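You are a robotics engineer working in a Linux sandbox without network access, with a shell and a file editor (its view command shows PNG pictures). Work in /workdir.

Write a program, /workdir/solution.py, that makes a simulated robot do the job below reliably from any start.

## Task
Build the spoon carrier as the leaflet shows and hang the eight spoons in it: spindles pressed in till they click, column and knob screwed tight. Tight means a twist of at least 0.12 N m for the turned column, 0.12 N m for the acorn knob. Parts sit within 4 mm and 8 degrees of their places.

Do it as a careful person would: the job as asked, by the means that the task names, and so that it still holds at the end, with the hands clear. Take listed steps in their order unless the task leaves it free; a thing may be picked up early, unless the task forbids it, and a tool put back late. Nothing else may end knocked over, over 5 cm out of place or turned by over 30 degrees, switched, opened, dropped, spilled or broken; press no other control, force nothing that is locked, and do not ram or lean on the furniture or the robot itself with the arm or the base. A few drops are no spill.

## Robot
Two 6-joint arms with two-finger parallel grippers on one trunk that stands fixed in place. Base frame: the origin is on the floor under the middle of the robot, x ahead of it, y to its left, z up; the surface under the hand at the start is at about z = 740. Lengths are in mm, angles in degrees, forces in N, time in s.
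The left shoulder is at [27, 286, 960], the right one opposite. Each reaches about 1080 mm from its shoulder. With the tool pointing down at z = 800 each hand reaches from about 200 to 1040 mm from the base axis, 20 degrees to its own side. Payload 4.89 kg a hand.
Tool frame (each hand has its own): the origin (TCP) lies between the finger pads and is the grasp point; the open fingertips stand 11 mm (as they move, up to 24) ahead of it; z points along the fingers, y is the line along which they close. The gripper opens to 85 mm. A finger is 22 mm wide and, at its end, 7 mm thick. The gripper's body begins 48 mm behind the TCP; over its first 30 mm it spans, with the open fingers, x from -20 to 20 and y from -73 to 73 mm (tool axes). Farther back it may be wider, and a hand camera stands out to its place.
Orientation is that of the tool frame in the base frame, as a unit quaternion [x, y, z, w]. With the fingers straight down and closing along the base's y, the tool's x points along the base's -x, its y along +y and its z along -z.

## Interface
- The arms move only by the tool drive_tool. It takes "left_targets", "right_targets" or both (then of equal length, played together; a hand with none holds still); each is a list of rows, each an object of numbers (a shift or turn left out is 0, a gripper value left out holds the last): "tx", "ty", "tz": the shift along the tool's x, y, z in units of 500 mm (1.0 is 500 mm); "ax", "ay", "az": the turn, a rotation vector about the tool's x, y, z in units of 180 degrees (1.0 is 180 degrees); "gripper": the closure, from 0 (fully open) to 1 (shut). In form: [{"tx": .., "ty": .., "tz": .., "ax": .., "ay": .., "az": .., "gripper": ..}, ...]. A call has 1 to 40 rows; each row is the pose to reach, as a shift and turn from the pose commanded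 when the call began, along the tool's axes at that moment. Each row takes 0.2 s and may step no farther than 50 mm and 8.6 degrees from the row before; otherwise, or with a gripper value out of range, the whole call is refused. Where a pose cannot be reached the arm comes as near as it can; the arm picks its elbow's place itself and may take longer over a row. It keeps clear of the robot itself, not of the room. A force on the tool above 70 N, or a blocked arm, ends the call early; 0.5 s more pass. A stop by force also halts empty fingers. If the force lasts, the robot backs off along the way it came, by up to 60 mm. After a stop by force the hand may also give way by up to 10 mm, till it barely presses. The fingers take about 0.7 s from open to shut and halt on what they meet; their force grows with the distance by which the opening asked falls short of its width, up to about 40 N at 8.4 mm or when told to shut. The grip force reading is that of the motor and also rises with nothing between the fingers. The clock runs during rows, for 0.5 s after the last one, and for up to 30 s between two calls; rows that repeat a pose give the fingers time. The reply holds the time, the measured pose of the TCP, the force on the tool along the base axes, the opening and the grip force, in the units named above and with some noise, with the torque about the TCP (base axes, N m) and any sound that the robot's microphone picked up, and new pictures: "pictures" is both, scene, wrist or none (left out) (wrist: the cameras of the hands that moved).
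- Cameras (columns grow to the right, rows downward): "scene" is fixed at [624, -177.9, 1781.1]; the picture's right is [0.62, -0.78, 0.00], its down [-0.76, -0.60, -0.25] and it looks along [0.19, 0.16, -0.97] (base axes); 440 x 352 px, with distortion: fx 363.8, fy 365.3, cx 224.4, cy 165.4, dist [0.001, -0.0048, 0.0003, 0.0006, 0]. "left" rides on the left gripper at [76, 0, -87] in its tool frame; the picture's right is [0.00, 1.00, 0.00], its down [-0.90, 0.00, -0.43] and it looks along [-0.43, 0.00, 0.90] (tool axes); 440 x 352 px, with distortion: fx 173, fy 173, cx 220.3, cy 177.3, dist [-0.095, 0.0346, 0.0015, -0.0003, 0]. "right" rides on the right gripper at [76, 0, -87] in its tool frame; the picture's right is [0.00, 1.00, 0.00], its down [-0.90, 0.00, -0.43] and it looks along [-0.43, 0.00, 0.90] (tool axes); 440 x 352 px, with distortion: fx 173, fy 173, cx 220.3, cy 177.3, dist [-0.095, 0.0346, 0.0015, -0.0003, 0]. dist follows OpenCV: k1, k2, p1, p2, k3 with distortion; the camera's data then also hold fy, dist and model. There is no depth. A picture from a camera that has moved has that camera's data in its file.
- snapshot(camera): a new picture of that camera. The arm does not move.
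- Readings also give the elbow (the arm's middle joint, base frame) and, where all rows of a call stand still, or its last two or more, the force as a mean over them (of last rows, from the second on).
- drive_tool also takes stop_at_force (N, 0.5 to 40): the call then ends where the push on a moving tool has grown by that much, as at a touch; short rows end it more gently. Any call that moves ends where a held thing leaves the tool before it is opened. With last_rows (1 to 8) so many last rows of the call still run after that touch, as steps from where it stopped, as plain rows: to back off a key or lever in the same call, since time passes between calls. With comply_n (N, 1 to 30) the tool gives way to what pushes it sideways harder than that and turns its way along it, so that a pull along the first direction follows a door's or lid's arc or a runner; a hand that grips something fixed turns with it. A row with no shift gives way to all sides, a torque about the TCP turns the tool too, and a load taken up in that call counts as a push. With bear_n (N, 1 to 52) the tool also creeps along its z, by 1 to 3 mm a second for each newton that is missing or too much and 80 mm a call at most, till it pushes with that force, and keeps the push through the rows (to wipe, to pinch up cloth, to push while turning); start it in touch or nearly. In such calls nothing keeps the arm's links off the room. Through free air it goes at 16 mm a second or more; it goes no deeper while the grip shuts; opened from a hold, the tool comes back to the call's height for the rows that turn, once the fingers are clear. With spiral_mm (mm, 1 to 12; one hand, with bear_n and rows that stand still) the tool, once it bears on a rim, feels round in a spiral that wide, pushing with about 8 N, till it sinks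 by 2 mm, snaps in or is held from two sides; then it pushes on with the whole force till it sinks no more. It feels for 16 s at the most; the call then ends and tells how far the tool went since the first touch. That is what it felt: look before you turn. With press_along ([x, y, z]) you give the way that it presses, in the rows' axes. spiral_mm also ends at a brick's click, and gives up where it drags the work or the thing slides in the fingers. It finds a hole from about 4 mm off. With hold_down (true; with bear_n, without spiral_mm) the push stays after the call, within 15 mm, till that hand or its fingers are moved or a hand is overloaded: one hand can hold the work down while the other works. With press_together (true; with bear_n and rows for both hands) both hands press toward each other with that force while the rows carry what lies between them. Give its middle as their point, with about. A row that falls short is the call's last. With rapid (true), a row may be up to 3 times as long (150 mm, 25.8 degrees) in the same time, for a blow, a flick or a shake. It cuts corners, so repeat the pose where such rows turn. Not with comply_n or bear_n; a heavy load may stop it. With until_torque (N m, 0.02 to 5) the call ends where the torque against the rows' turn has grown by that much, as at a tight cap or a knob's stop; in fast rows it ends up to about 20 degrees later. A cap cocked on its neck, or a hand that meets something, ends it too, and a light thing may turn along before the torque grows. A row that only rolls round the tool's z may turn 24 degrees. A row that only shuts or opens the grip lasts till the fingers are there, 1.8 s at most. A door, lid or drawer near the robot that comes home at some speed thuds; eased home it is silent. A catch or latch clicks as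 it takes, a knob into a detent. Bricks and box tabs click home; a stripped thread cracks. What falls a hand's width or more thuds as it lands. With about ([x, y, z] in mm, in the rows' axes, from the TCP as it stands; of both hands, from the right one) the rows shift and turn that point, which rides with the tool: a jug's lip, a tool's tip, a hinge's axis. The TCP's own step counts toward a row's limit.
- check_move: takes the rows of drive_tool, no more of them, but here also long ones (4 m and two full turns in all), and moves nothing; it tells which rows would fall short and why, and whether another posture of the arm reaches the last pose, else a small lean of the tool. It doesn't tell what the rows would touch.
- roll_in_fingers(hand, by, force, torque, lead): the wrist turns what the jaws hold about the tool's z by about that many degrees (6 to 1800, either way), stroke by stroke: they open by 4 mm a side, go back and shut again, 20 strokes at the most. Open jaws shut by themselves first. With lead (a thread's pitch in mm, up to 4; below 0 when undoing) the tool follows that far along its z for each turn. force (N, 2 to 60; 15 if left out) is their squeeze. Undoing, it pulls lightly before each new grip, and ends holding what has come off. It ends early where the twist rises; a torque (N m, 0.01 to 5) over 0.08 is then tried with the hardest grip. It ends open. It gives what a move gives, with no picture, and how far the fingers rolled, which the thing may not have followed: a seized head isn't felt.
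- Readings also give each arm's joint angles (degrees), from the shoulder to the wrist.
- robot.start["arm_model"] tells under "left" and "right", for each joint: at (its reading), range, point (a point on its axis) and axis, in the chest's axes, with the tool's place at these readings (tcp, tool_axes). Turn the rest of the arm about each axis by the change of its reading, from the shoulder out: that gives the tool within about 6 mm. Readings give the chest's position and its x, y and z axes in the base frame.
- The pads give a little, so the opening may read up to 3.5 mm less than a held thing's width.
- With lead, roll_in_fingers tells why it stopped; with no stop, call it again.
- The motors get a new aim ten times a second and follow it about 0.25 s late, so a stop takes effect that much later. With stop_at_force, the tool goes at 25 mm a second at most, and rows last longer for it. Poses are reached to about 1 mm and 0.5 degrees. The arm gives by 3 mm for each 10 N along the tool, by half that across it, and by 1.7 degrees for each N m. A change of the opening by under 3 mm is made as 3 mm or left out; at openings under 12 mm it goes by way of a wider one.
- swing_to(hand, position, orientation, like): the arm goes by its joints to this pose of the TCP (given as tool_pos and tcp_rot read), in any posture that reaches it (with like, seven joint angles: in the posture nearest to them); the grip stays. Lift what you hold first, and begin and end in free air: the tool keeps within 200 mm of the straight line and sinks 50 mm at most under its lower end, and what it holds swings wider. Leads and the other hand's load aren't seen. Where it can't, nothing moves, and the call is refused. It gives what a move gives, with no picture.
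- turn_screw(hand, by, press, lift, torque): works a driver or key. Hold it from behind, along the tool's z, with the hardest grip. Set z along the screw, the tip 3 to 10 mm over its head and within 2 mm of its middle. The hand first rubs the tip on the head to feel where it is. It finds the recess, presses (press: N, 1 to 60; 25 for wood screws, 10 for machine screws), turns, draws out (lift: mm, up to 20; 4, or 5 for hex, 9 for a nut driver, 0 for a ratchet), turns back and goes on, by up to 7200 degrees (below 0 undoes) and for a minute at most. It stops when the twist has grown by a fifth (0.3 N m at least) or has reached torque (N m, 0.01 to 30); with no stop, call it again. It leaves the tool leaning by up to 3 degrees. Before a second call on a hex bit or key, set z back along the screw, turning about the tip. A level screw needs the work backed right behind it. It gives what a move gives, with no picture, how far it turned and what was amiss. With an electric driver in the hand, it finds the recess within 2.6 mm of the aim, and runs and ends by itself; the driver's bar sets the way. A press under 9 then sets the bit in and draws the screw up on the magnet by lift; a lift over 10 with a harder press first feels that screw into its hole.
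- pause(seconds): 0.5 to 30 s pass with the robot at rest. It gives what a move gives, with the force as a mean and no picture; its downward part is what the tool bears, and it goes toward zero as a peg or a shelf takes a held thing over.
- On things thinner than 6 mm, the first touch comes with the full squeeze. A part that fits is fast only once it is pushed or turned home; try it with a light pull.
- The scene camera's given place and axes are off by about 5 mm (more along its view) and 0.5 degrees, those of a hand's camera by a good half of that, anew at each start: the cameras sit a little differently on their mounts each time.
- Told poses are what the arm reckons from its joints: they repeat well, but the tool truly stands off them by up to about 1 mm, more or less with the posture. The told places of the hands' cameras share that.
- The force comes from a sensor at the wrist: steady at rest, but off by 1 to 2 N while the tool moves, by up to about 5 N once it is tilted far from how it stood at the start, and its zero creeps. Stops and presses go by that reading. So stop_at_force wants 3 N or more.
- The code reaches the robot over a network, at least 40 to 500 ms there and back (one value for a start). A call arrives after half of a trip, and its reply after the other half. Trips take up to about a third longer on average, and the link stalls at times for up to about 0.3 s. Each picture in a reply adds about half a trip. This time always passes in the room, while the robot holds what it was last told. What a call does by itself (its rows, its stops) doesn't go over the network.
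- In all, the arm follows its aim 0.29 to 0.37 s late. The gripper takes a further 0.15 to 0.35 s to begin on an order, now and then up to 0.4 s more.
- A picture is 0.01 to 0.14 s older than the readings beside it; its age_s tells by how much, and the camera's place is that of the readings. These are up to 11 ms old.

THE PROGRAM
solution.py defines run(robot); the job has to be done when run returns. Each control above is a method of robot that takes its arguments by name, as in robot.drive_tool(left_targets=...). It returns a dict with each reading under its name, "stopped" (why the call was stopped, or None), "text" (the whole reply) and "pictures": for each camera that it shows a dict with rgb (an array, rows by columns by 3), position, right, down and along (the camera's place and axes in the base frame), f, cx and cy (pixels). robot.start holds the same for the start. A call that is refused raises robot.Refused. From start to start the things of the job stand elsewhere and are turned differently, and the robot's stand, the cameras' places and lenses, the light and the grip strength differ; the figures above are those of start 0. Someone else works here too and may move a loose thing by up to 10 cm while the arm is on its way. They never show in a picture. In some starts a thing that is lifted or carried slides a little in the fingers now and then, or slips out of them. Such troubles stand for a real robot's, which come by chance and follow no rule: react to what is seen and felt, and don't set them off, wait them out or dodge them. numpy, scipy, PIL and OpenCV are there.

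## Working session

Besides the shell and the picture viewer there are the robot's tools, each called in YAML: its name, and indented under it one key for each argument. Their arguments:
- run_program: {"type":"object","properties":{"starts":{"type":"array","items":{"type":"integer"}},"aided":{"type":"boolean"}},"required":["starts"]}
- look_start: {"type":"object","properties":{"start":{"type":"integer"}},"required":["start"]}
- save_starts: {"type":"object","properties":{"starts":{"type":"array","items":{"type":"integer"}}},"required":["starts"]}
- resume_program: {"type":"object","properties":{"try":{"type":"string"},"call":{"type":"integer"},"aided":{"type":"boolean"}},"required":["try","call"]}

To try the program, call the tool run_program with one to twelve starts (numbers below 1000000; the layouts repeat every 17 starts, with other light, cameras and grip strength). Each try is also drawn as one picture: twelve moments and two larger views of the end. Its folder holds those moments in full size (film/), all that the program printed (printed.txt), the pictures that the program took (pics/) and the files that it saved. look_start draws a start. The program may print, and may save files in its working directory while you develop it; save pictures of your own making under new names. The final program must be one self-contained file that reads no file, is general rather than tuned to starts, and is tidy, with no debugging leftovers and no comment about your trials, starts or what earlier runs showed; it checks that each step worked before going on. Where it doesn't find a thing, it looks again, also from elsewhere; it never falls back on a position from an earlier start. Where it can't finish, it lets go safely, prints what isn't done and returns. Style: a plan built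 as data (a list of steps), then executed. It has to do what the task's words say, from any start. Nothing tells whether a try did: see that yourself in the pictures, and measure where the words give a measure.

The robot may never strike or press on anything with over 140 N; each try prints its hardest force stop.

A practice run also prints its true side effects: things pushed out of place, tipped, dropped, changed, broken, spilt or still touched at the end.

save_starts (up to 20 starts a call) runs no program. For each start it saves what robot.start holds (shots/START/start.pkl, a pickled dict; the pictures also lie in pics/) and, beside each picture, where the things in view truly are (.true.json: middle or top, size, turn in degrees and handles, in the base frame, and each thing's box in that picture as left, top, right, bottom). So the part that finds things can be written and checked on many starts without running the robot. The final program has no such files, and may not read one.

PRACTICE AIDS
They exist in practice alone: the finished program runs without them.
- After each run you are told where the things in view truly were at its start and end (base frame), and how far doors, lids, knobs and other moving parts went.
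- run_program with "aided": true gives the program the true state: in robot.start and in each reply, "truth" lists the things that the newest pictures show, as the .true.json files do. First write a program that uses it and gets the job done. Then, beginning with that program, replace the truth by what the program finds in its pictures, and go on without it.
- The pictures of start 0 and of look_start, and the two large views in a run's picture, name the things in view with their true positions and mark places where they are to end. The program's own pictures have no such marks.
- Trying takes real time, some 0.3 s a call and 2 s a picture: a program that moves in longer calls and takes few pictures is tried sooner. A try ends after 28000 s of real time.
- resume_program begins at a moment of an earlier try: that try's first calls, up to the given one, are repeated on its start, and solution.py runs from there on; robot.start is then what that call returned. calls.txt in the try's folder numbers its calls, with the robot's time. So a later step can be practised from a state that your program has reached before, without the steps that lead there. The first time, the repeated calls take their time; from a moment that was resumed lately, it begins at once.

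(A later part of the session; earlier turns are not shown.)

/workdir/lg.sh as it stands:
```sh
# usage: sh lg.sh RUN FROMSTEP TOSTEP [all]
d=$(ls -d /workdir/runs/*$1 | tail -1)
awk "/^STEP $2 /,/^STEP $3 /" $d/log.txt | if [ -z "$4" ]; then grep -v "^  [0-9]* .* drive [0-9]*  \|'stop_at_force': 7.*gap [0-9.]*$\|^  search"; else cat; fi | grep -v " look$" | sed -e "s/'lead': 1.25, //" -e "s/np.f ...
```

run_program:
  starts: [151,158,159,160,161,162,163,164,165,166,167,168]
  aided: true

```text
start 151: the program ran to its end; ended at 1319 s after 473 calls; force stops 0; side effects: none; picture: runs/050_start151/film.png
truly, at the start (base frame, mm): round foot middle [904.0, 106.0, 766.0], turned 3.0 degrees; slotted wheel middle [708.0, 500.0, 751.0], turned -173.0 degrees; small wheel middle [700.0, 116.0, 751.0], turned -159.0 degrees; boxwood spoon middle [880.0, -47.0, 829.0], turned -107.0 degrees; boxwood spoon middle [864.0, -101.0, 829.0], turned -107.0 degrees; boxwood spoon middle [848.0, -154.0, 829.0], turned -107.0 degrees; boxwood spoon middle [831.0, -208.0, 829.0], turned -107.0 degrees; boxwood spoon middle [934.0, -63.0, 829.0], turned -107.0 degrees; boxwood spoon middle [917.0, -117.0, 829.0], turned -107.0 degrees; boxwood spoon middle [901.0, -171.0, 829.0], turned -107.0 degrees; boxwood spoon middle [885.0, -224.0, 829.0], turned -107.0 degrees; turned column middle [706.0, 381.0, 756.0], turned -158.0 degrees; acorn knob middle [797.0, -336.0, 753.0], turned -58.0 degrees; turned spindle middle [868.0, 398.0, 781.0], turned -103.0 degrees; turned spindle middle [859.0, 361.0, 781.0], turned -103.0 degrees; turned spindle middle [851.0, 324.0, 781.0], turned -103.0 degrees
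truly, at the end (base frame, mm): round foot middle [690.0, -17.0, 766.0], turned -14.0 degrees; slotted wheel middle [690.0, -17.0, 865.0], turned -134.0 degrees; small wheel middle [691.0, -17.0, 927.0], turned -134.0 degrees; boxwood spoon middle [760.0, -17.0, 844.0], turned 90.0 degrees; boxwood spoon middle [620.0, -18.0, 844.0], turned -88.0 degrees; boxwood spoon middle [640.0, 33.0, 844.0], turned -134.0 degrees; boxwood spoon middle [692.0, -86.0, 844.0], turned 1.0 degrees; boxwood spoon middle [688.0, 53.0, 844.0], turned -178.0 degrees; boxwood spoon middle [643.0, -67.0, 843.0], turned -43.0 degrees; boxwood spoon middle [740.0, -66.0, 844.0], turned 45.0 degrees; boxwood spoon middle [739.0, 33.0, 844.0], turned 135.0 degrees; turned column middle [690.0, -17.0, 865.0], turned 168.0 degrees; acorn knob middle [690.0, -17.0, 958.0], turned 173.0 degrees; turned spindle middle [707.0, -55.0, 890.0], turned 118.0 degrees; turned spindle middle [653.0, -34.0, 890.0], turned -145.0 degrees; turned spindle middle [652.0, -2.0, 890.0], turned 153.0 degrees
DONE 1318.9

start 158: the program ran to its end; ended at 1633 s after 657 calls; force stops 0; side effects: none; picture: runs/050_start158/film.png
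truly, at the start (base frame, mm): round foot middle [927.0, -17.0, 766.0], turned -26.0 degrees; slotted wheel middle [745.0, 382.0, 751.0], turned -99.0 degrees; small wheel middle [763.0, 3.0, 751.0], turned -169.0 degrees; boxwood spoon middle [742.0, -187.0, 829.0], turned -63.0 degrees; boxwood spoon middle [767.0, -237.0, 829.0], turned -63.0 degrees; boxwood spoon middle [792.0, -287.0, 829.0], turned -63.0 degrees; boxwood spoon middle [817.0, -337.0, 829.0], turned -63.0 degrees; boxwood spoon middle [792.0, -162.0, 829.0], turned -63.0 degrees; boxwood spoon middle [817.0, -212.0, 829.0], turned -63.0 degrees; boxwood spoon middle [842.0, -262.0, 829.0], turned -63.0 degrees; boxwood spoon middle [867.0, -312.0, 829.0], turned -63.0 degrees; turned column middle [912.0, 408.0, 755.0], turned 81.0 degrees; acorn knob middle [724.0, 228.0, 753.0], turned 84.0 degrees; turned spindle middle [873.0, 275.0, 781.0], turned -99.0 degrees; turned spindle middle [867.0, 238.0, 781.0], turned -99.0 degrees; turned spindle middle [861.0, 200.0, 781.0], turned -99.0 degrees
truly, at the end (base frame, mm): round foot middle [692.0, 17.0, 766.0], turned -12.0 degrees; slotted wheel middle [692.0, 17.0, 865.0], turned 167.0 degrees; small wheel middle [692.0, 18.0, 927.0], turned -148.0 degrees; boxwood spoon middle [676.0, -52.0, 844.0], turned -13.0 degrees; boxwood spoon middle [729.0, -43.0, 844.0], turned 33.0 degrees; boxwood spoon middle [654.0, 76.0, 844.0], turned -148.0 degrees; boxwood spoon middle [632.0, -21.0, 844.0], turned -58.0 degrees; boxwood spoon middle [752.0, 55.0, 844.0], turned 122.0 degrees; boxwood spoon middle [624.0, 32.0, 844.0], turned -104.0 degrees; boxwood spoon middle [706.0, 84.0, 844.0], turned 167.0 degrees; boxwood spoon middle [760.0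, 1.0, 844.0], turned 77.0 degrees; turned column middle [692.0, 17.0, 865.0], turned 129.0 degrees; acorn knob middle [692.0, 17.0, 958.0], turned 174.0 degrees; turned spindle middle [732.0, 24.0, 890.0], turned -89.0 degrees; turned spindle middle [685.0, 57.0, 890.0], turned -87.0 degrees; turned spindle middle [715.0, 51.0, 890.0], turned 139.0 degrees
DONE 1633.4

start 159: the program ran to its end; ended at 3050 s after 1118 calls; force stops 0; side effects: sc spoon3 on the floor; picture: runs/050_start159/film.png
truly, at the start (base frame, mm): round foot middle [910.0, -124.0, 766.0], turned 107.0 degrees; slotted wheel middle [734.0, 329.0, 751.0], turned 16.0 degrees; small wheel middle [734.0, -14.0, 751.0], turned -142.0 degrees; boxwood spoon middle [895.0, -269.0, 829.0], turned -104.0 degrees; boxwood spoon middle [882.0, -323.0, 829.0], turned -104.0 degrees; boxwood spoon middle [869.0, -378.0, 829.0], turned -104.0 degrees; boxwood spoon middle [856.0, -432.0, 829.0], turned -104.0 degrees; boxwood spoon middle [950.0, -282.0, 829.0], turned -104.0 degrees; boxwood spoon middle [936.0, -336.0, 829.0], turned -104.0 degrees; boxwood spoon middle [923.0, -391.0, 829.0], turned -104.0 degrees; boxwood spoon middle [910.0, -445.0, 829.0], turned -104.0 degrees; turned column middle [1006.0, 6.0, 755.0], turned 50.0 degrees; acorn knob middle [678.0, -404.0, 753.0], turned 133.0 degrees; turned spindle middle [877.0, 190.0, 781.0], turned -89.0 degrees; turned spindle middle [877.0, 152.0, 781.0], turned -89.0 degrees; turned spindle middle [878.0, 114.0, 781.0], turned -89.0 degrees
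truly, at the end (base frame, mm): round foot middle [691.0, -15.0, 766.0], turned 105.0 degrees; slotted wheel middle [691.0, -14.0, 865.0], turned 128.0 degrees; small wheel middle [692.0, -14.0, 927.0], turned -142.0 degrees; boxwood spoon middle [895.0, -269.0, 829.0], turned -104.0 degrees; boxwood spoon middle [682.0, -83.0, 844.0], turned -8.0 degrees; boxwood spoon middle [733.0, -69.0, 843.0], turned 36.0 degrees; boxwood spoon middle [290.0, -194.0, 4.0], turned 8.0 degrees; boxwood spoon middle [699.0, 56.0, 843.0], turned 173.0 degrees; boxwood spoon middle [648.0, 42.0, 844.0], turned -142.0 degrees; boxwood spoon middle [760.0, -23.0, 843.0], turned 83.0 degrees; boxwood spoon middle [745.0, 29.0, 843.0], turned 128.0 degrees; turned column middle [691.0, -15.0, 865.0], turned -138.0 degrees; acorn knob middle [691.0, -15.0, 958.0], turned 130.0 degrees; turned spindle middle [731.0, -3.0, 890.0], turned -32.0 degrees; turned spindle middle [702.0, -54.0, 890.0], turned -156.0 degrees; turned spindle middle [671.0, -50.0, 890.0], turned -22.0 degrees
NOT DONE hang spoon 7

start 160: the program ran to its end; ended at 1560 s after 511 calls; force stops 0; side effects: none; picture: runs/050_start160/film.png
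truly, at the start (base frame, mm): round foot middle [848.0, 12.0, 766.0], turned -79.0 degrees; slotted wheel middle [722.0, 309.0, 751.0], turned 178.0 degrees; small wheel middle [698.0, -31.0, 751.0], turned -89.0 degrees; boxwood spoon middle [777.0, -203.0, 829.0], turned -75.0 degrees; boxwood spoon middle [791.0, -258.0, 829.0], turned -75.0 degrees; boxwood spoon middle [806.0, -312.0, 829.0], turned -75.0 degrees; boxwood spoon middle [820.0, -366.0, 829.0], turned -75.0 degrees; boxwood spoon middle [831.0, -189.0, 829.0], turned -75.0 degrees; boxwood spoon middle [846.0, -243.0, 829.0], turned -75.0 degrees; boxwood spoon middle [860.0, -297.0, 829.0], turned -75.0 degrees; boxwood spoon middle [874.0, -352.0, 829.0], turned -75.0 degrees; turned column middle [756.0, 137.0, 755.0], turned -3.0 degrees; acorn knob middle [884.0, -95.0, 753.0], turned 161.0 degrees; turned spindle middle [907.0, 296.0, 781.0], turned -97.0 degrees; turned spindle middle [902.0, 259.0, 781.0], turned -97.0 degrees; turned spindle middle [897.0, 221.0, 781.0], turned -97.0 degrees
truly, at the end (base frame, mm): round foot middle [687.0, -11.0, 766.0], turned -79.0 degrees; slotted wheel middle [688.0, -10.0, 865.0], turned -131.0 degrees; small wheel middle [687.0, -10.0, 927.0], turned -86.0 degrees; boxwood spoon middle [633.0, 35.0, 843.0], turned -131.0 degrees; boxwood spoon middle [692.0, -80.0, 843.0], turned 5.0 degrees; boxwood spoon middle [618.0, -14.0, 843.0], turned -87.0 degrees; boxwood spoon middle [641.0, -63.0, 843.0], turned -42.0 degrees; boxwood spoon middle [757.0, -6.0, 843.0], turned 94.0 degrees; boxwood spoon middle [733.0, 42.0, 843.0], turned 139.0 degrees; boxwood spoon middle [740.0, -57.0, 843.0], turned 51.0 degrees; boxwood spoon middle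 [682.0, 59.0, 843.0], turned -176.0 degrees; turned column middle [687.0, -11.0, 865.0], turned 150.0 degrees; acorn knob middle [687.0, -11.0, 958.0], turned -159.0 degrees; turned spindle middle [724.0, 8.0, 890.0], turned -41.0 degrees; turned spindle middle [706.0, -47.0, 890.0], turned 122.0 degrees; turned spindle middle [675.0, -49.0, 890.0], turned -101.0 degrees
DONE 1559.3

start 161: the program ran to its end; ended at 9391 s after 3714 calls; force stops 0; side effects: none; picture: runs/050_start161/film.png
truly, at the start (base frame, mm): round foot middle [947.0, 19.0, 766.0], turned -78.0 degrees; slotted wheel middle [717.0, 314.0, 751.0], turned 153.0 degrees; small wheel middle [715.0, 41.0, 751.0], turned 37.0 degrees; boxwood spoon middle [776.0, -198.0, 829.0], turned -71.0 degrees; boxwood spoon middle [794.0, -251.0, 829.0], turned -71.0 degrees; boxwood spoon middle [812.0, -304.0, 829.0], turned -71.0 degrees; boxwood spoon middle [830.0, -357.0, 829.0], turned -71.0 degrees; boxwood spoon middle [829.0, -179.0, 829.0], turned -71.0 degrees; boxwood spoon middle [847.0, -232.0, 829.0], turned -71.0 degrees; boxwood spoon middle [865.0, -285.0, 829.0], turned -71.0 degrees; boxwood spoon middle [883.0, -338.0, 829.0], turned -71.0 degrees; turned column middle [1004.0, 239.0, 755.0], turned -24.0 degrees; acorn knob middle [737.0, -75.0, 753.0], turned -42.0 degrees; turned spindle middle [903.0, 264.0, 781.0], turned -94.0 degrees; turned spindle middle [901.0, 227.0, 781.0], turned -94.0 degrees; turned spindle middle [899.0, 189.0, 781.0], turned -94.0 degrees
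truly, at the end (base frame, mm): round foot middle [689.0, 55.0, 766.0], turned -32.0 degrees; slotted wheel middle [689.0, 55.0, 865.0], turned 45.0 degrees; small wheel middle [696.0, -375.0, 751.0], turned -6.0 degrees; boxwood spoon middle [776.0, -198.0, 829.0], turned -71.0 degrees; boxwood spoon middle [794.0, -251.0, 829.0], turned -71.0 degrees; boxwood spoon middle [812.0, -304.0, 829.0], turned -71.0 degrees; boxwood spoon middle [830.0, -357.0, 829.0], turned -71.0 degrees; boxwood spoon middle [829.0, -179.0, 829.0], turned -71.0 degrees; boxwood spoon middle [847.0, -232.0, 829.0], turned -71.0 degrees; boxwood spoon middle [865.0, -285.0, 829.0], turned -71.0 degrees; boxwood spoon middle [883.0, -338.0, 829.0], turned -71.0 degrees; turned column middle [689.0, 55.0, 865.0], turned 23.0 degrees; acorn knob middle [845.0, -50.0, 759.0], turned -71.0 degrees; turned spindle middle [726.0, 39.0, 890.0], turned -166.0 degrees; turned spindle middle [705.0, 93.0, 890.0], turned -154.0 degrees; turned spindle middle [673.0, 17.0, 890.0], turned -118.0 degrees
NOT DONE press in spindle 8

start 162: the program ran to its end; ended at 1470 s after 535 calls; force stops 0; side effects: none; picture: runs/050_start162/film.png
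truly, at the start (base frame, mm): round foot middle [965.0, 71.0, 766.0], turned 75.0 degrees; slotted wheel middle [744.0, 456.0, 751.0], turned 20.0 degrees; small wheel middle [715.0, 216.0, 751.0], turned -52.0 degrees; boxwood spoon middle [777.0, -81.0, 829.0], turned -93.0 degrees; boxwood spoon middle [774.0, -137.0, 829.0], turned -93.0 degrees; boxwood spoon middle [771.0, -193.0, 829.0], turned -93.0 degrees; boxwood spoon middle [768.0, -248.0, 829.0], turned -93.0 degrees; boxwood spoon middle [833.0, -84.0, 829.0], turned -93.0 degrees; boxwood spoon middle [830.0, -140.0, 829.0], turned -93.0 degrees; boxwood spoon middle [827.0, -196.0, 829.0], turned -93.0 degrees; boxwood spoon middle [824.0, -252.0, 829.0], turned -93.0 degrees; turned column middle [769.0, 145.0, 755.0], turned 67.0 degrees; acorn knob middle [922.0, -169.0, 753.0], turned 87.0 degrees; turned spindle middle [898.0, 319.0, 781.0], turned -84.0 degrees; turned spindle middle [902.0, 281.0, 781.0], turned -84.0 degrees; turned spindle middle [906.0, 243.0, 781.0], turned -84.0 degrees
truly, at the end (base frame, mm): round foot middle [684.0, 88.0, 766.0], turned 75.0 degrees; slotted wheel middle [684.0, 88.0, 865.0], turned 3.0 degrees; small wheel middle [684.0, 88.0, 927.0], turned 48.0 degrees; boxwood spoon middle [636.0, 36.0, 843.0], turned -42.0 degrees; boxwood spoon middle [613.0, 84.0, 844.0], turned -87.0 degrees; boxwood spoon middle [730.0, 141.0, 844.0], turned 138.0 degrees; boxwood spoon middle [687.0, 18.0, 843.0], turned 3.0 degrees; boxwood spoon middle [754.0, 91.0, 844.0], turned 93.0 degrees; boxwood spoon middle [737.0, 41.0, 844.0], turned 48.0 degrees; boxwood spoon middle [631.0, 135.0, 844.0], turned -132.0 degrees; boxwood spoon middle [680.0, 159.0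, 844.0], turned -176.0 degrees; turned column middle [684.0, 88.0, 865.0], turned -142.0 degrees; acorn knob middle [684.0, 88.0, 958.0], turned 90.0 degrees; turned spindle middle [697.0, 127.0, 890.0], turned -160.0 degrees; turned spindle middle [720.0, 106.0, 890.0], turned -14.0 degrees; turned spindle middle [722.0, 74.0, 890.0], turned -74.0 degrees
DONE 1470.2

start 163: the program ran to its end; ended at 1337 s after 508 calls; force stops 0; side effects: none; picture: runs/050_start163/film.png
truly, at the start (base frame, mm): round foot middle [984.0, 77.0, 766.0], turned 92.0 degrees; slotted wheel middle [706.0, 317.0, 751.0], turned -34.0 degrees; small wheel middle [772.0, 79.0, 751.0], turned 94.0 degrees; boxwood spoon middle [860.0, -134.0, 829.0], turned -113.0 degrees; boxwood spoon middle [838.0, -186.0, 829.0], turned -113.0 degrees; boxwood spoon middle [816.0, -237.0, 829.0], turned -113.0 degrees; boxwood spoon middle [794.0, -289.0, 829.0], turned -113.0 degrees; boxwood spoon middle [912.0, -156.0, 829.0], turned -113.0 degrees; boxwood spoon middle [890.0, -208.0, 829.0], turned -113.0 degrees; boxwood spoon middle [868.0, -259.0, 829.0], turned -113.0 degrees; boxwood spoon middle [846.0, -311.0, 829.0], turned -113.0 degrees; turned column middle [1016.0, 288.0, 770.0], turned -70.0 degrees; acorn knob middle [709.0, -126.0, 753.0], turned -157.0 degrees; turned spindle middle [878.0, 334.0, 781.0], turned -91.0 degrees; turned spindle middle [878.0, 296.0, 781.0], turned -91.0 degrees; turned spindle middle [877.0, 258.0, 781.0], turned -91.0 degrees
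truly, at the end (base frame, mm): round foot middle [689.0, 1.0, 766.0], turned 71.0 degrees; slotted wheel middle [689.0, 1.0, 865.0], turned -130.0 degrees; small wheel middle [689.0, 1.0, 927.0], turned 95.0 degrees; boxwood spoon middle [619.0, -5.0, 844.0], turned -85.0 degrees; boxwood spoon middle [633.0, 46.0, 844.0], turned -130.0 degrees; boxwood spoon middle [643.0, -53.0, 844.0], turned -40.0 degrees; boxwood spoon middle [695.0, -68.0, 844.0], turned 6.0 degrees; boxwood spoon middle [742.0, -45.0, 844.0], turned 51.0 degrees; boxwood spoon middle [682.0, 70.0, 844.0], turned -176.0 degrees; boxwood spoon middle [734.0, 55.0, 844.0], turned 140.0 degrees; boxwood spoon middle [759.0, 7.0, 844.0], turned 96.0 degrees; turned column middle [689.0, 1.0, 865.0], turned 165.0 degrees; acorn knob middle [689.0, 1.0, 958.0], turned -97.0 degrees; turned spindle middle [676.0, -38.0, 890.0], turned -99.0 degrees; turned spindle middle [670.0, 37.0, 890.0], turned -159.0 degrees; turned spindle middle [650.0, 13.0, 890.0], turned 152.0 degrees
DONE 1336.6

start 164: the program ran to its end; ended at 1466 s after 484 calls; force stops 0; side effects: none; picture: runs/050_start164/film.png
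truly, at the start (base frame, mm): round foot middle [687.0, -292.0, 766.0], turned 144.0 degrees; slotted wheel middle [729.0, 429.0, 751.0], turned -150.0 degrees; small wheel middle [722.0, 149.0, 751.0], turned 37.0 degrees; boxwood spoon middle [841.0, -193.0, 829.0], turned -82.0 degrees; boxwood spoon middle [848.0, -248.0, 829.0], turned -82.0 degrees; boxwood spoon middle [856.0, -304.0, 829.0], turned -82.0 degrees; boxwood spoon middle [864.0, -359.0, 829.0], turned -82.0 degrees; boxwood spoon middle [896.0, -185.0, 829.0], turned -82.0 degrees; boxwood spoon middle [904.0, -241.0, 829.0], turned -82.0 degrees; boxwood spoon middle [911.0, -296.0, 829.0], turned -82.0 degrees; boxwood spoon middle [919.0, -352.0, 829.0], turned -82.0 degrees; turned column middle [965.0, 50.0, 755.0], turned 30.0 degrees; acorn knob middle [829.0, -26.0, 753.0], turned -174.0 degrees; turned spindle middle [895.0, 276.0, 781.0], turned -98.0 degrees; turned spindle middle [890.0, 238.0, 781.0], turned -98.0 degrees; turned spindle middle [885.0, 200.0, 781.0], turned -98.0 degrees
truly, at the end (base frame, mm): round foot middle [695.0, -7.0, 766.0], turned 174.0 degrees; slotted wheel middle [695.0, -7.0, 865.0], turned -138.0 degrees; small wheel middle [695.0, -7.0, 927.0], turned 42.0 degrees; boxwood spoon middle [742.0, -59.0, 844.0], turned 42.0 degrees; boxwood spoon middle [691.0, -78.0, 844.0], turned -4.0 degrees; boxwood spoon middle [624.0, -2.0, 844.0], turned -94.0 degrees; boxwood spoon middle [641.0, -53.0, 844.0], turned -50.0 degrees; boxwood spoon middle [748.0, 39.0, 844.0], turned 133.0 degrees; boxwood spoon middle [766.0, -12.0, 844.0], turned 87.0 degrees; boxwood spoon middle [700.0, 64.0, 844.0], turned 176.0 degrees; boxwood spoon middle [649.0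, 45.0, 844.0], turned -139.0 degrees; turned column middle [695.0, -7.0, 865.0], turned -172.0 degrees; acorn knob middle [695.0, -7.0, 958.0], turned 159.0 degrees; turned spindle middle [734.0, 6.0, 890.0], turned -35.0 degrees; turned spindle middle [708.0, -46.0, 890.0], turned 117.0 degrees; turned spindle middle [677.0, -44.0, 890.0], turned -109.0 degrees
DONE 1466.0

start 165: the program ran to its end; ended at 1358 s after 473 calls; force stops 0; side effects: none; picture: runs/050_start165/film.png
truly, at the start (base frame, mm): round foot middle [886.0, 68.0, 766.0], turned -116.0 degrees; slotted wheel middle [701.0, 472.0, 751.0], turned 34.0 degrees; small wheel middle [697.0, 217.0, 751.0], turned 71.0 degrees; boxwood spoon middle [828.0, -126.0, 829.0], turned -107.0 degrees; boxwood spoon middle [812.0, -180.0, 829.0], turned -107.0 degrees; boxwood spoon middle [796.0, -233.0, 829.0], turned -107.0 degrees; boxwood spoon middle [780.0, -287.0, 829.0], turned -107.0 degrees; boxwood spoon middle [882.0, -142.0, 829.0], turned -107.0 degrees; boxwood spoon middle [865.0, -196.0, 829.0], turned -107.0 degrees; boxwood spoon middle [849.0, -249.0, 829.0], turned -107.0 degrees; boxwood spoon middle [833.0, -303.0, 829.0], turned -107.0 degrees; turned column middle [1059.0, 303.0, 755.0], turned 140.0 degrees; acorn knob middle [980.0, -101.0, 753.0], turned -42.0 degrees; turned spindle middle [884.0, 365.0, 781.0], turned -89.0 degrees; turned spindle middle [885.0, 327.0, 781.0], turned -89.0 degrees; turned spindle middle [885.0, 289.0, 781.0], turned -89.0 degrees
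truly, at the end (base frame, mm): round foot middle [688.0, 26.0, 766.0], turned -117.0 degrees; slotted wheel middle [687.0, 26.0, 865.0], turned -95.0 degrees; small wheel middle [688.0, 26.0, 927.0], turned 85.0 degrees; boxwood spoon middle [641.0, 79.0, 843.0], turned -140.0 degrees; boxwood spoon middle [633.0, -21.0, 843.0], turned -50.0 degrees; boxwood spoon middle [616.0, 31.0, 843.0], turned -96.0 degrees; boxwood spoon middle [680.0, -45.0, 843.0], turned -5.0 degrees; boxwood spoon middle [693.0, 94.0, 843.0], turned 175.0 degrees; boxwood spoon middle [732.0, -30.0, 843.0], turned 41.0 degrees; boxwood spoon middle [757.0, 18.0, 843.0], turned 85.0 degrees; boxwood spoon middle [741.0, 70.0, 843.0], turned 131.0 degrees; turned column middle [688.0, 26.0, 865.0], turned 28.0 degrees; acorn knob middle [688.0, 26.0, 958.0], turned 144.0 degrees; turned spindle middle [723.0, 6.0, 890.0], turned -80.0 degrees; turned spindle middle [699.0, -14.0, 890.0], turned 159.0 degrees; turned spindle middle [668.0, -11.0, 890.0], turned -110.0 degrees
DONE 1358.3

start 166: the program ran to its end; ended at 1512 s after 515 calls; force stops 0; side effects: none; picture: runs/050_start166/film.png
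truly, at the start (base frame, mm): round foot middle [776.0, 86.0, 766.0], turned 96.0 degrees; slotted wheel middle [703.0, 564.0, 751.0], turned 155.0 degrees; small wheel middle [751.0, 260.0, 751.0], turned 154.0 degrees; boxwood spoon middle [800.0, -111.0, 829.0], turned -72.0 degrees; boxwood spoon middle [818.0, -164.0, 829.0], turned -72.0 degrees; boxwood spoon middle [835.0, -217.0, 829.0], turned -72.0 degrees; boxwood spoon middle [853.0, -271.0, 829.0], turned -72.0 degrees; boxwood spoon middle [853.0, -93.0, 829.0], turned -72.0 degrees; boxwood spoon middle [871.0, -147.0, 829.0], turned -72.0 degrees; boxwood spoon middle [888.0, -200.0, 829.0], turned -72.0 degrees; boxwood spoon middle [906.0, -253.0, 829.0], turned -72.0 degrees; turned column middle [909.0, 482.0, 761.0], turned 30.0 degrees; acorn knob middle [925.0, 23.0, 753.0], turned -54.0 degrees; turned spindle middle [884.0, 358.0, 781.0], turned -96.0 degrees; turned spindle middle [880.0, 320.0, 781.0], turned -96.0 degrees; turned spindle middle [876.0, 282.0, 781.0], turned -96.0 degrees
truly, at the end (base frame, mm): round foot middle [692.0, 55.0, 766.0], turned 94.0 degrees; slotted wheel middle [692.0, 55.0, 865.0], turned 58.0 degrees; small wheel middle [692.0, 55.0, 927.0], turned 103.0 degrees; boxwood spoon middle [761.0, 70.0, 843.0], turned 102.0 degrees; boxwood spoon middle [731.0, 115.0, 843.0], turned 148.0 degrees; boxwood spoon middle [707.0, -14.0, 843.0], turned 12.0 degrees; boxwood spoon middle [623.0, 39.0, 843.0], turned -77.0 degrees; boxwood spoon middle [750.0, 18.0, 843.0], turned 58.0 degrees; boxwood spoon middle [676.0, 122.0, 843.0], turned -168.0 degrees; boxwood spoon middle [653.0, -5.0, 843.0], turned -33.0 degrees; boxwood spoon middle [633.0,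 92.0, 843.0], turned -122.0 degrees; turned column middle [692.0, 55.0, 865.0], turned 126.0 degrees; acorn knob middle [692.0, 55.0, 958.0], turned -172.0 degrees; turned spindle middle [716.0, 21.0, 890.0], turned 130.0 degrees; turned spindle middle [685.0, 14.0, 890.0], turned -92.0 degrees
DONE 1512.0

start 167: the program ran to its end; ended at 1355 s after 465 calls; force stops 0; side effects: none; picture: runs/050_start167/film.png
truly, at the start (base frame, mm): round foot middle [998.0, -7.0, 766.0], turned -94.0 degrees; slotted wheel middle [721.0, 444.0, 751.0], turned -132.0 degrees; small wheel middle [737.0, 215.0, 751.0], turned -1.0 degrees; boxwood spoon middle [687.0, -101.0, 829.0], turned -57.0 degrees; boxwood spoon middle [717.0, -149.0, 829.0], turned -57.0 degrees; boxwood spoon middle [747.0, -196.0, 829.0], turned -57.0 degrees; boxwood spoon middle [777.0, -243.0, 829.0], turned -57.0 degrees; boxwood spoon middle [734.0, -71.0, 829.0], turned -57.0 degrees; boxwood spoon middle [764.0, -118.0, 829.0], turned -57.0 degrees; boxwood spoon middle [794.0, -166.0, 829.0], turned -57.0 degrees; boxwood spoon middle [824.0, -213.0, 829.0], turned -57.0 degrees; turned column middle [859.0, 143.0, 755.0], turned -155.0 degrees; acorn knob middle [730.0, 101.0, 753.0], turned -153.0 degrees; turned spindle middle [879.0, 341.0, 781.0], turned -89.0 degrees; turned spindle middle [879.0, 303.0, 781.0], turned -89.0 degrees; turned spindle middle [880.0, 265.0, 781.0], turned -89.0 degrees
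truly, at the end (base frame, mm): round foot middle [683.0, 94.0, 766.0], turned 145.0 degrees; slotted wheel middle [684.0, 94.0, 865.0], turned -131.0 degrees; small wheel middle [683.0, 94.0, 927.0], turned 94.0 degrees; boxwood spoon middle [730.0, 149.0, 844.0], turned 139.0 degrees; boxwood spoon middle [631.0, 139.0, 844.0], turned -131.0 degrees; boxwood spoon middle [613.0, 89.0, 844.0], turned -86.0 degrees; boxwood spoon middle [639.0, 42.0, 844.0], turned -41.0 degrees; boxwood spoon middle [754.0, 99.0, 844.0], turned 94.0 degrees; boxwood spoon middle [678.0, 163.0, 844.0], turned -176.0 degrees; boxwood spoon middle [736.0, 49.0, 844.0], turned 50.0 degrees; boxwood spoon middle [689.0, 24.0, 844.0], turned 5.0 degrees; turned column middle [683.0, 94.0, 865.0], turned -139.0 degrees; acorn knob middle [683.0, 94.0, 958.0], turned -31.0 degrees; turned spindle middle [697.0, 133.0, 890.0], turned -160.0 degrees; turned spindle middle [720.0, 113.0, 890.0], turned 18.0 degrees; turned spindle middle [665.0, 131.0, 890.0], turned -158.0 degrees
DONE 1355.0

start 168: the program ran to its end; ended at 1354 s after 460 calls; force stops 0; side effects: none; picture: runs/050_start168/film.png
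truly, at the start (base frame, mm): round foot middle [904.0, 106.0, 766.0], turned 3.0 degrees; slotted wheel middle [708.0, 500.0, 751.0], turned -173.0 degrees; small wheel middle [700.0, 116.0, 751.0], turned -159.0 degrees; boxwood spoon middle [880.0, -47.0, 829.0], turned -107.0 degrees; boxwood spoon middle [864.0, -101.0, 829.0], turned -107.0 degrees; boxwood spoon middle [848.0, -154.0, 829.0], turned -107.0 degrees; boxwood spoon middle [831.0, -208.0, 829.0], turned -107.0 degrees; boxwood spoon middle [934.0, -63.0, 829.0], turned -107.0 degrees; boxwood spoon middle [917.0, -117.0, 829.0], turned -107.0 degrees; boxwood spoon middle [901.0, -171.0, 829.0], turned -107.0 degrees; boxwood spoon middle [885.0, -224.0, 829.0], turned -107.0 degrees; turned column middle [706.0, 381.0, 756.0], turned -158.0 degrees; acorn knob middle [797.0, -336.0, 753.0], turned -58.0 degrees; turned spindle middle [868.0, 398.0, 781.0], turned -103.0 degrees; turned spindle middle [859.0, 361.0, 781.0], turned -103.0 degrees; turned spindle middle [851.0, 324.0, 781.0], turned -103.0 degrees
truly, at the end (base frame, mm): round foot middle [686.0, -17.0, 766.0], turned -17.0 degrees; slotted wheel middle [686.0, -18.0, 865.0], turned -146.0 degrees; small wheel middle [687.0, -17.0, 927.0], turned -101.0 degrees; boxwood spoon middle [756.0, -32.0, 844.0], turned 80.0 degrees; boxwood spoon middle [627.0, -57.0, 843.0], turned -56.0 degrees; boxwood spoon middle [672.0, -88.0, 843.0], turned -11.0 degrees; boxwood spoon middle [617.0, -4.0, 843.0], turned -101.0 degrees; boxwood spoon middle [647.0, 41.0, 843.0], turned -146.0 degrees; boxwood spoon middle [725.0, -77.0, 843.0], turned 35.0 degrees; boxwood spoon middle [700.0, 50.0, 844.0], turned 169.0 degrees; boxwood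 spoon middle [744.0, 21.0, 844.0], turned 124.0 degrees; turned column middle [686.0, -17.0, 865.0], turned 160.0 degrees; acorn knob middle [686.0, -17.0, 958.0], turned 161.0 degrees; turned spindle middle [694.0, -58.0, 890.0], turned 109.0 degrees; turned spindle middle [646.0, -26.0, 890.0], turned -162.0 degrees; turned spindle middle [652.0, 5.0, 890.0], turned 140.0 degrees
DONE 1353.9
```

```bash
cd /workdir; for d in runs/050*; do echo "== $d $(grep -c 'SETTLE False' $d/log.txt) false settles $(grep -h TWIST $d/log.txt | tr '\n' ' ')"; grep -h "TROUBLE" $d/log.txt | cut -c1-130 | sort | uniq -c; done; sh lg.sh 050_start159 21 22 all | cut -c1-170 | head -40
```

```text
== runs/050_start151 2 false settles TWIST True TWIST True 
== runs/050_start158 3 false settles TWIST True TWIST True 
      2 TROUBLE the spindle slipped out of the fingers < mount carry place travel arrive drive call
== runs/050_start159 0 false settles TWIST True TWIST True 
      1 TROUBLE the spoon slipped out of the fingers < mount carry place travel arrive drive call
      9 TROUBLE the spoon wasn't found < _run_code <module> run attempt recover find
== runs/050_start160 8 false settles TWIST True TWIST True 
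      1 TROUBLE the spoon didn't go into its place < _run_code <module> run attempt mount carry place
== runs/050_start161 14 false settles TWIST False TWIST True 
      1 TROUBLE the column didn't get tight < _run_module_as_main _run_code <module> run attempt screw_on
      1 TROUBLE the knob slipped out of the fingers < carry pick2 pick line arrive drive call
      1 TROUBLE the small wheel slipped out of the fingers < carry pick2 pick line arrive drive call
     10 TROUBLE the spindle didn't get to its place < _run_module_as_main _run_code <module> run attempt mount carry
      2 TROUBLE the spindle didn't go into its place < _run_code <module> run attempt mount carry place
== runs/050_start162 0 false settles TWIST True TWIST True 
      1 TROUBLE the knob slipped out of the fingers < carry pick2 pick line arrive drive call
      1 TROUBLE the spoon slipped out of the fingers < carry pick2 pick line arrive drive call
== runs/050_start163 3 false settles TWIST True TWIST True 
      1 TROUBLE the slotted wheel isn't where it was < <module> run attempt mount carry pick2 pick
== runs/050_start164 2 false settles TWIST True TWIST True 
== runs/050_start165 2 false settles TWIST True TWIST True 
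== runs/050_start166 0 false settles TWIST True TWIST True 
      1 TROUBLE the fingers didn't close properly on the foot < run attempt set_foot carry pick2 pick close_on
      1 TROUBLE the spindle slipped out of the fingers < carry pick2 pick line arrive drive call
== runs/050_start167 1 false settles TWIST True TWIST True 
== runs/050_start168 0 false settles TWIST True TWIST False TWIST True 
      1 TROUBLE the knob didn't get tight < _run_module_as_main _run_code <module> run attempt screw_on
STEP 21 hang spoon 7 call 459 cpu 85
PICK spoon right grasp 3 [ 856.9 -431.8 829.2] -> [622.6 -5.7 778.5] slotted wheel
 460 1293s r drive 20 [ 838.5 -426.6 924.7] lean21 F [-0.7 0.5 0.5] Tz-0.01 gap 43.6
CONFIRM spoon rack [0.65] moved [0.1 0.5 0. ] 0.1deg kid err [1.1 0.7 0.2] tilt 0/0 yaw -14,0/-104.0 xz 0.0
 462 1294s r drive 2 [ 840.2 -427.1 919.9] lean23 F [-0.1 0.6 1.1] Tz-0.01 gap 43.6
 463 1297s r drive 11 {sf7} [ 855. -430.1 884.8] lean22 F [-0.3 0.3 1.1] Tz0.01 gap 43.6
 464 1299s r drive 1 [ 855. -430.1 884.8] lean22 F [-0.3 0.3 0.9] Tz0.01 gap 31.2
 465 1302s r drive 9 [ 854.6 -430.7 992.2] lean22 F [0.3 0.6 0.5] Tz-0.04 gap 30.8
 466 1306s r drive 20 [ 646. -140.7 1000.1] lean22 F [ 0.2 -0.1 0.2] Tz0.01 gap 0.0 STOP 10 : the held thing left the tool HEARD thud, thud
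TROUBLE the spoon slipped out of the fingers < mount carry place travel arrive drive call
 467 1309s r drive 8 [740.9 -13.4 969.3] lean3 F [0.8 0.2 0.9] Tz0.01 gap 0.0 HEARD thud
 468 1311s r drive 1 [741. -13.6 969.3] lean3 F [0.9 0.1 0.6] Tz0.01 gap 85.2
 470 1313s r drive 6 [752.2 -85.8 989.7] lean31 F [0.5 0.5 0.7] Tz0.07 gap 85.2
 locate slotted wheel [690. -13.8 865.5] tilt 0 0.79 
FIND slotted wheel 0.79 moved [-0.4 0.2 0. ] 0.2deg err [-1. 0.2 0.5] tilt 0/0 dyaw 0.2
 472 1316s r drive 9 [ 684.7 -191.4 892. ] lean11 F [0.7 0.7 0.4] Tz0.04 gap 85.2
 474 1318s r drive 6 [ 716.3 -209.7 849.9] lean39 F [1.3 1.2 0.9] Tz0.17 gap 85.2
 476 1320s r drive 6 [ 712. -164.6 888.5] lean20 F [0.4 1. 1.2] Tz0.05 gap 85.2
 locate spoon [708. -35.2 828.9] tilt 128 0.01 
 facing side
 478 1327s r drive 10 [ 649.7 -226.8 870. ] lean42 F [0.8 0.1 0.2] Tz0.10 gap 85.2
 locate spoon [ 633.8 -144.2 742.5] tilt 90 0.01 
 facing up
 480 1334s r drive 10 [ 613. -166.5 903.1] lean24 F [0. 0.3 0.8] Tz0.01 gap 85.2
 locate spoon [780.7 -34.4 742.5] tilt 90 0.00 
 facing up
 482 1344s r drive 15 [ 726.9 -274.8 1008.8] lean8 F [0.2 0.8 0.2] Tz0.04 gap 85.2
 484 1348s r drive 15 [ 782.7 -263.2 1015.6] lean22 F [-0.2 0.9 1.3] Tz0.01 gap 85.2
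 486 1351s r drive 10 [ 751.7 -85.6 1048. ] lean10 F [0.2 0.5 0.9] Tz-0.02 gap 85.2
 488 1356s r drive 21 [ 768.2 -119.8 989.8] lean12 F [0.6 0.7 0.5] Tz0.03 gap 85.2
 489 1359s r drive 13 [ 777.7 -138. 958. ] lean22 F [0.7 0.3 0.3] Tz0.06 gap 85.2
 491 1363s r drive 14 [ 428.4 -518.3 1059.6] lean0 F [0.9 0.6 0.3] Tz0.01 gap 85.2
 492 1366s l drive 12 [ 755.9 249.5 1004.2] lean8 F [0.5 0.1 0.3] Tz-0.01 gap 22.8
 493 1368s l drive 1 [ 755.9 249.5 1004. ] lean8 F [ 0.2 -0.2 0.2] Tz-0.01 gap 85.2
 495 1371s l drive 15 [ 781.4 214.5 1021.8] lean22 F [-0.7 -0.3 -1.3] Tz-0.05 gap 85.2
 497 1374s l drive 9 [ 796.6 168.4 1044.8] lean10 F [-0.1 -0.2 -0.6] Tz-0.02 gap 85.2
 499 1379s l drive 21 [796.7 159.9 990.1] lean12 F [ 0.3 -0.2 1. ] Tz-0.05 gap 85.2
 500 1382s l drive 13 [796.2 155.8 958.8] lean22 F [0.6 0.1 2.2] Tz-0.07 gap 85.2
 locate spoon [910.3 585.8 799.8] tilt 49 0.22 
 facing down
```

```bash
cd /workdir; sh lg.sh 050_start161 12 13 | grep -v "TEXT\|^ [0-9]" | cut -c1-150 | head -90
```

```text
STEP 12 press in spindle 8 call 668 cpu 232
DRAG spindle [1096.9 159.7 747. ]
DRAGGED to [1056.6 293.8 747. ]
 locate spindle [1167.7 220.9 799.6] tilt 70 0.10 
 locate spindle [985.8 174. 850.9] tilt 93 0.14 
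 locate spindle [1098.6 161.1 747. ] tilt 90 0.32 
 locate spindle [1097.2 160.4 747. ] tilt 90 0.46 
FIND spindle 0.46 moved [ 40.5 -133.4 0. ] 1.1deg err [ 371.2 121.4 -143. ] tilt 90/0
DRAG spindle [1097.2 160.4 747. ]
DRAGGED to [1060.2 294.6 747. ]
 locate spindle [1112.5 178.4 737.9] tilt 59 0.14 
 locate spindle [1097.3 162. 747. ] tilt 90 0.39 
 locate spindle [1096.8 161.9 747. ] tilt 90 0.48 
FIND spindle 0.48 moved [ 36.6 -132.7 0. ] 0.9deg err [ 370.8 122.9 -143. ] tilt 90/0
DRAG spindle [1096.8 161.9 747. ]
DRAGGED to [1061.5 297.8 747. ]
 locate spindle [1111.1 175.9 740.5] tilt 57 0.07 
 locate spindle [1097.4 163.5 747. ] tilt 90 0.40 
 locate spindle [1096. 162.9 747. ] tilt 90 0.46 
FIND spindle 0.46 moved [ 34.5 -134.9 0. ] 1.6deg err [ 370. 123.9 -143. ] tilt 90/0
DRAG spindle [1096. 162.9 747. ]
DRAGGED to [1065.1 299.9 747. ]
 locate spindle [1096.7 164.7 747. ] tilt 88 0.14 
 locate spindle [1096.8 164.6 747. ] tilt 90 0.39 
 locate spindle [1095.8 163.4 747. ] tilt 90 0.47 
FIND spindle 0.47 moved [ 30.7 -136.5 0. ] 0.9deg err [ 369.8 124.4 -143. ] tilt 90/0
DRAG spindle [1095.8 163.4 747. ]
DRAGGED to [1066.1 300.3 747. ]
 locate spindle [1086.7 198.1 759.2] tilt 58 0.10 
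 locate spindle [1096.8 163.5 747. ] tilt 90 0.36 
 locate spindle [1095.8 163.5 747. ] tilt 90 0.48 
FIND spindle 0.48 moved [ 29.7 -136.8 0. ] 0.4deg err [ 369.8 124.5 -143. ] tilt 90/0
DRAG spindle [1095.8 163.5 747. ]
DRAGGED to [1067.9 300.5 747. ]
 locate spindle [1098.3 165.1 747. ] tilt 90 0.17 
 locate spindle [1098.5 165. 747. ] tilt 90 0.41 
 locate spindle [1097.7 164.2 747. ] tilt 90 0.45 
FIND spindle 0.45 moved [ 29.8 -136.3 0. ] 3.7deg err [ 371.7 125.2 -143. ] tilt 90/0
DRAG spindle [1097.7 164.2 747. ]
DRAGGED to [1077.7 303.3 747. ]
 locate spindle [1097.2 165.4 747. ] tilt 90 0.31 
 locate spindle [1097.2 164.5 747. ] tilt 90 0.47 
FIND spindle 0.47 moved [ 19.5 -138.8 0. ] 1.8deg err [ 371.2 125.5 -143. ] tilt 90/0
DRAG spindle [1097.2 164.5 747. ]
DRAGGED to [1081.9 303.7 747. ]
 locate spindle [1097. 165.3 747. ] tilt 90 0.44 
 locate spindle [1097.1 165.2 747. ] tilt 90 0.48 
FIND spindle 0.48 moved [ 15.2 -138.5 0. ] 0.4deg err [ 371.1 126.2 -143. ] tilt 90/0
DRAG spindle [1097.1 165.2 747. ]
DRAGGED to [1097.1 165.2 747. ]
 locate spindle [1096.9 164.9 747. ] tilt 90 0.49 
FIND spindle 0.49 moved [-0.2 -0.3 0. ] 0.1deg err [ 370.9 125.9 -143. ] tilt 90/0
DRAG spindle [1096.9 164.9 747. ]
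DRAGGED to [1083.1 304.5 747. ]
 locate spindle [1097. 166.2 747. ] tilt 90 0.42 
 locate spindle [1096.9 165.2 747. ] tilt 90 0.51 
FIND spindle 0.51 moved [ 13.9 -139.3 0. ] 0.1deg err [ 370.9 126.2 -143. ] tilt 90/0
DRAG spindle [1096.9 165.2 747. ]
DRAGGED to [1083. 305.1 747. ]
 locate spindle [1096.8 165.8 747. ] tilt 90 0.37 
 locate spindle [1096.9 165.3 747. ] tilt 90 0.49 
FIND spindle 0.49 moved [ 13.9 -139.8 0. ] 0.6deg err [ 370.9 126.3 -143. ] tilt 90/0
DRAG spindle [1096.9 165.3 747. ]
DRAGGED to [1026.1 128.5 747. ]
 locate spindle [1093.1 162.2 747. ] tilt 90 0.50 
 locate spindle [1093.4 162.7 747. ] tilt 90 0.50 
FIND spindle 0.5 moved [67.3 34.2 0. ] 0.1deg err [ 367.4 123.7 -143. ] tilt 90/0
DRAG spindle [1093.4 162.7 747. ]
DRAGGED to [1081. 302.5 747. ]
 locate spindle [1092.7 163.6 747. ] tilt 90 0.40 
 locate spindle [1093.3 163. 747. ] tilt 90 0.50 
FIND spindle 0.51 moved [ 12.3 -139.5 0. ] 0.8deg err [ 367.3 124. -143. ] tilt 90/0
DRAG spindle [1093.3 163. 747. ]
DRAGGED to [1082.9 302.9 747. ]
 locate spindle [1093. 163.8 747. ] tilt 90 0.42 
 locate spindle [1093.2 163.1 747. ] tilt 90 0.47 
FIND spindle 0.47 moved [ 10.3 -139.8 0. ] 0.5deg err [ 367.2 124.1 -143. ] tilt 90/0
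DRAG spindle [1093.2 163.1 747. ]
DRAGGED to [1040.9 103.2 747. ]
 locate spindle [1088.4 153.4 747. ] tilt 90 0.46 
 locate spindle [1088.1 153.7 747. ] tilt 90 0.49 
FIND spindle 0.5 moved [47.2 50.5 0. ] 0.4deg err [ 362.1 114.7 -143. ] tilt 90/0
DRAG spindle [1088.1 153.7 747. ]
DRAGGED to [1077.7 292.8 747. ]
 locate spindle [1087.6 154.3 747. ] tilt 90 0.37 
 locate spindle [1087.9 154.3 747. ] tilt 90 0.51 
FIND spindle 0.51 moved [ 10.2 -138.6 0. ] 0.7deg err [ 361.9 115.3 -143. ] tilt 90/0
TROUBLE the spindle didn't get to its place < mount carry
DRAG spindle [1087.9 154.3 747. ]
DRAGGED to [1035.5 94.5 747. ]
```

```bash
cd /workdir; sh lg.sh 050_start161 3 12 | grep -v "TEXT\|^CONFIRM\|locate\|bear_n\|sf4" | cut -c1-165 | head -120
```

```text
STEP 3 screw the column tight onto the foot call 129 cpu 59
FIND column 0.47 moved [-0.5 -1.3 0.4] 0.9deg err [-0.9 0.6 2. ] tilt 90/90
FIND foot 0.57 moved [-1.4 -0.6 0. ] 0.3deg err [-0.8 0. 0. ] tilt 0/0
PICK column left grasp 6 [1003.1 239.6 757. ] -> [690.2 55. 781. ] foot
SETTLE True [1.4 1.2 0.1]
 162 396s l roll_ {'by': 720.0, 'torque': 0.14, 'force': 25} [691. 54.8 928.7] lean1 F [-0.6 -0.3 0.7] Tz0.00 gap 21.1 rolled 720.0
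 163 455s l roll_ {'by': 720.0, 'torque': 0.14, 'force': 25} [690.1 54.6 927. ] lean1 F [-0.1 -0.9 0.8] Tz0.00 gap 21.1 STOP the twist at the wrist rose to the torqu
 174 482s l drive 21 {'until_torque': 0.21} [696.7 59.7 813. ] lean62 F [-3. -0.1 14.1] Tz0.31 gap 25.7
TWIST False
TROUBLE the column didn't get tight < screw_on
 184 511s l roll_ {'by': 180.0, 'torque': 0.14, 'force': 25} [689.6 54.3 924.3] lean0 F [ 0.2 -0.2 1. ] Tz-0.01 gap 21.1 STOP the twist at the wrist rose to the torq
 195 532s l drive 21 {'until_torque': 0.21} [694.9 60.5 813. ] lean63 F [-1.6 -1. 5.5] Tz0.05 gap 26.4 STOP 6 : the torque grew by the amount asked
TWIST True
STEP 4 slide the slotted wheel onto the column call 197 cpu 70
FIND slotted wheel 0.87 moved [0.1 0.3 0. ] 0.1deg err [-0.3 0.9 0. ] tilt 0/0 dyaw 0.0
FIND foot 0.49 moved [0.7 0.6 0. ] 0.0deg err [-0.2 1. 0. ] tilt 0/0
PICK slotted wheel left grasp 0 [716.7 314.9 751. ] -> [689.8 55. 854.5] foot
SETTLE True [-1.5 0.5 -1.9]
STEP 5 press in spindle 1 call 222 cpu 71
FIND spindle block 0.53 moved [ 0.6 -1.1 0. ] 0.0deg kid err [1.5 0.6 0.5] tilt 0/0
PICK spindle left grasp 1 [939.4 148.2 781.5] -> [729.4 42.5 854.5] slotted wheel
SETTLE True [-2.3 0. 0.6]
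SETTLE False [-0. 0. -6.5]
SETTLE False [-0.3 0.4 -6.6]
SETTLE False [ 0.4 0.1 -6.6]
TROUBLE the spindle didn't go into its place < mount carry place
SETTLE False [ 0.1 0.4 -7.1]
SETTLE False [-0.2 0.7 -7.3]
SETTLE False [ 0.1 -0.1 -7.2]
SETTLE False [-0.1 -0.1 -6.7]
FIND slotted wheel 0.85 moved [0.1 0. 0. ] 0.6deg err [0.1 0.5 0.5] tilt 0/0 dyaw -0.4
FIND spindle 0.49 moved [160.8 13.2 -27.8] 103.5deg err [197.9 -29.3 -34. ] tilt 90/0
PICK spindle left grasp 1 [946.4 262. 781.5] -> [728.8 44.4 854.5] slotted wheel
SETTLE True [ 0.6 -0.2 1.1]
SETTLE False [-0.6 -0.2 -7.5]
SETTLE False [-0.2 0. -6.8]
SETTLE False [ 0.1 -0. -6.6]
TROUBLE the spindle didn't go into its place < mount carry place
SETTLE False [ 0.7 -0.3 -6.5]
SETTLE False [-0.2 0.4 -7.2]
SETTLE False [-1. 0.2 -6.5]
SETTLE False [-0.1 -0.2 -6.7]
FIND slotted wheel 0.84 moved [ 0.2 -0.6 0. ] 0.7deg err [0.1 0. 0.5] tilt 0/0 dyaw 0.0
FIND spindle 0.5 moved [123.1 -37.9 -27.8] 100.0deg err [166.2 -0.7 -34. ] tilt 90/0
PICK spindle left grasp 0 [904.5 264.6 781.5] -> [729.3 45.7 854.5] slotted wheel
SETTLE True [ 0.4 -0.3 0.8]
STEP 6 press in spindle 2 call 444 cpu 109
PICK spindle left grasp 0 [899.8 188.7 781.5] -> [678.8 16.3 854.5] slotted wheel
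SETTLE True [-0.4 -0.2 0.7]
STEP 7 press in spindle 3 call 460 cpu 116
PICK spindle left grasp 0 [902.2 226.6 781.5] -> [699.2 96.5 854.5] slotted wheel
SETTLE True [ 1.1 -1.2 -1.4]
STEP 8 press in spindle 4 call 478 cpu 122
PICK spindle left grasp 1 [941.7 186.1 781.5] -> [653.8 36.6 854.5] slotted wheel
SETTLE True [0.3 0. 1. ]
STEP 9 press in spindle 5 call 495 cpu 128
PICK spindle left grasp 1 [944.1 224. 781.5] -> [671.7 93.6 854.5] slotted wheel
SETTLE True [ 0.5 -0. 1.6]
STEP 10 press in spindle 6 call 511 cpu 134
PICK spindle left grasp 3 [897.5 150.8 781.5] -> [707.2 18.7 854.5] slotted wheel
SETTLE True [-0.2 -0.3 1.8]
STEP 11 press in spindle 7 call 526 cpu 140
DRAG spindle [1067.2 226.3 747. ]
 530 1239s l drive 20 {sf20} [1069.8 312.6 773.4] lean42 F [-1.6 -4. 6.8] Tz0.08 gap 0.0
DRAGGED to [1077.3 304.6 747. ]
FIND spindle 0.45 moved [ -2.1 -15.1 0. ] 0.9deg err [ 370.2 195.5 -143. ] tilt 90/0
FIND spindle 0.46 moved [-0.2 -0.5 0. ] 0.3deg err [ 370.1 194.9 -143. ] tilt 90/0
DRAG spindle [1075.1 288.9 747. ]
 550 1288s l drive 20 {sf20} [1073.7 325.9 776. ] lean42 F [-0.8 -1.3 -1.7] Tz0.08 gap 0.0
DRAGGED to [1080.8 329.4 747. ]
FIND spindle 0.47 moved [ -4.9 -38.3 0. ] 1.3deg err [ 370.9 197.1 -143. ] tilt 90/0
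DRAG spindle [1075.9 291.1 747. ]
 569 1335s l drive 20 {sf20} [1073.2 327.5 774.9] lean42 F [-0.6 -0.8 -1.2] Tz0.04 gap 0.0
DRAGGED to [1080. 331. 747.]
FIND spindle 0.45 moved [ -0.8 -37.2 0. ] 6.1deg err [ 374.2 199.8 -143. ] tilt 90/0
DRAG spindle [1079.2 293.8 747. ]
 588 1386s l drive 20 {sf20} [1072.9 436.1 774.9] lean42 F [-1.3 -1.7 1.3] Tz0.20 gap 0.0
DRAGGED to [1080.4 433.8 747. ]
FIND spindle 0.48 moved [ -1.9 -102.3 0. ] 5.6deg err [ 373.6 237.5 -143. ] tilt 90/0
FIND spindle 0.5 moved [0.3 0.4 0. ] 0.0deg err [ 373.8 237.9 -143. ] tilt 90/0
PICK spindle left grasp 56 [1078.8 331.9 747. ] -> [745.6 200.6 747. ] None
SETTLE True [-0.9 0.1 2. ]
FIND spindle 0.52 moved [-0. 1.7 -2. ] 119.9deg err [ 64.1 132.9 -143. ] tilt 90/0
FIND spindle block 0.36 moved [0.3 0.8 0. ] 0.2deg 
PICK spindle left grasp 10 [769.1 226.9 747. ] -> [944.5 224.9 747. ] spindle block
SETTLE True [-0.3 -0.5 0. ]
PICK spindle left grasp 3 [944.5 224.9 781.5] -> [727.7 71.7 854.5] slotted wheel
SETTLE True [ 0.2 -0.8 1.5]
STEP 12 press in spindle 8 call 668 cpu 232
```

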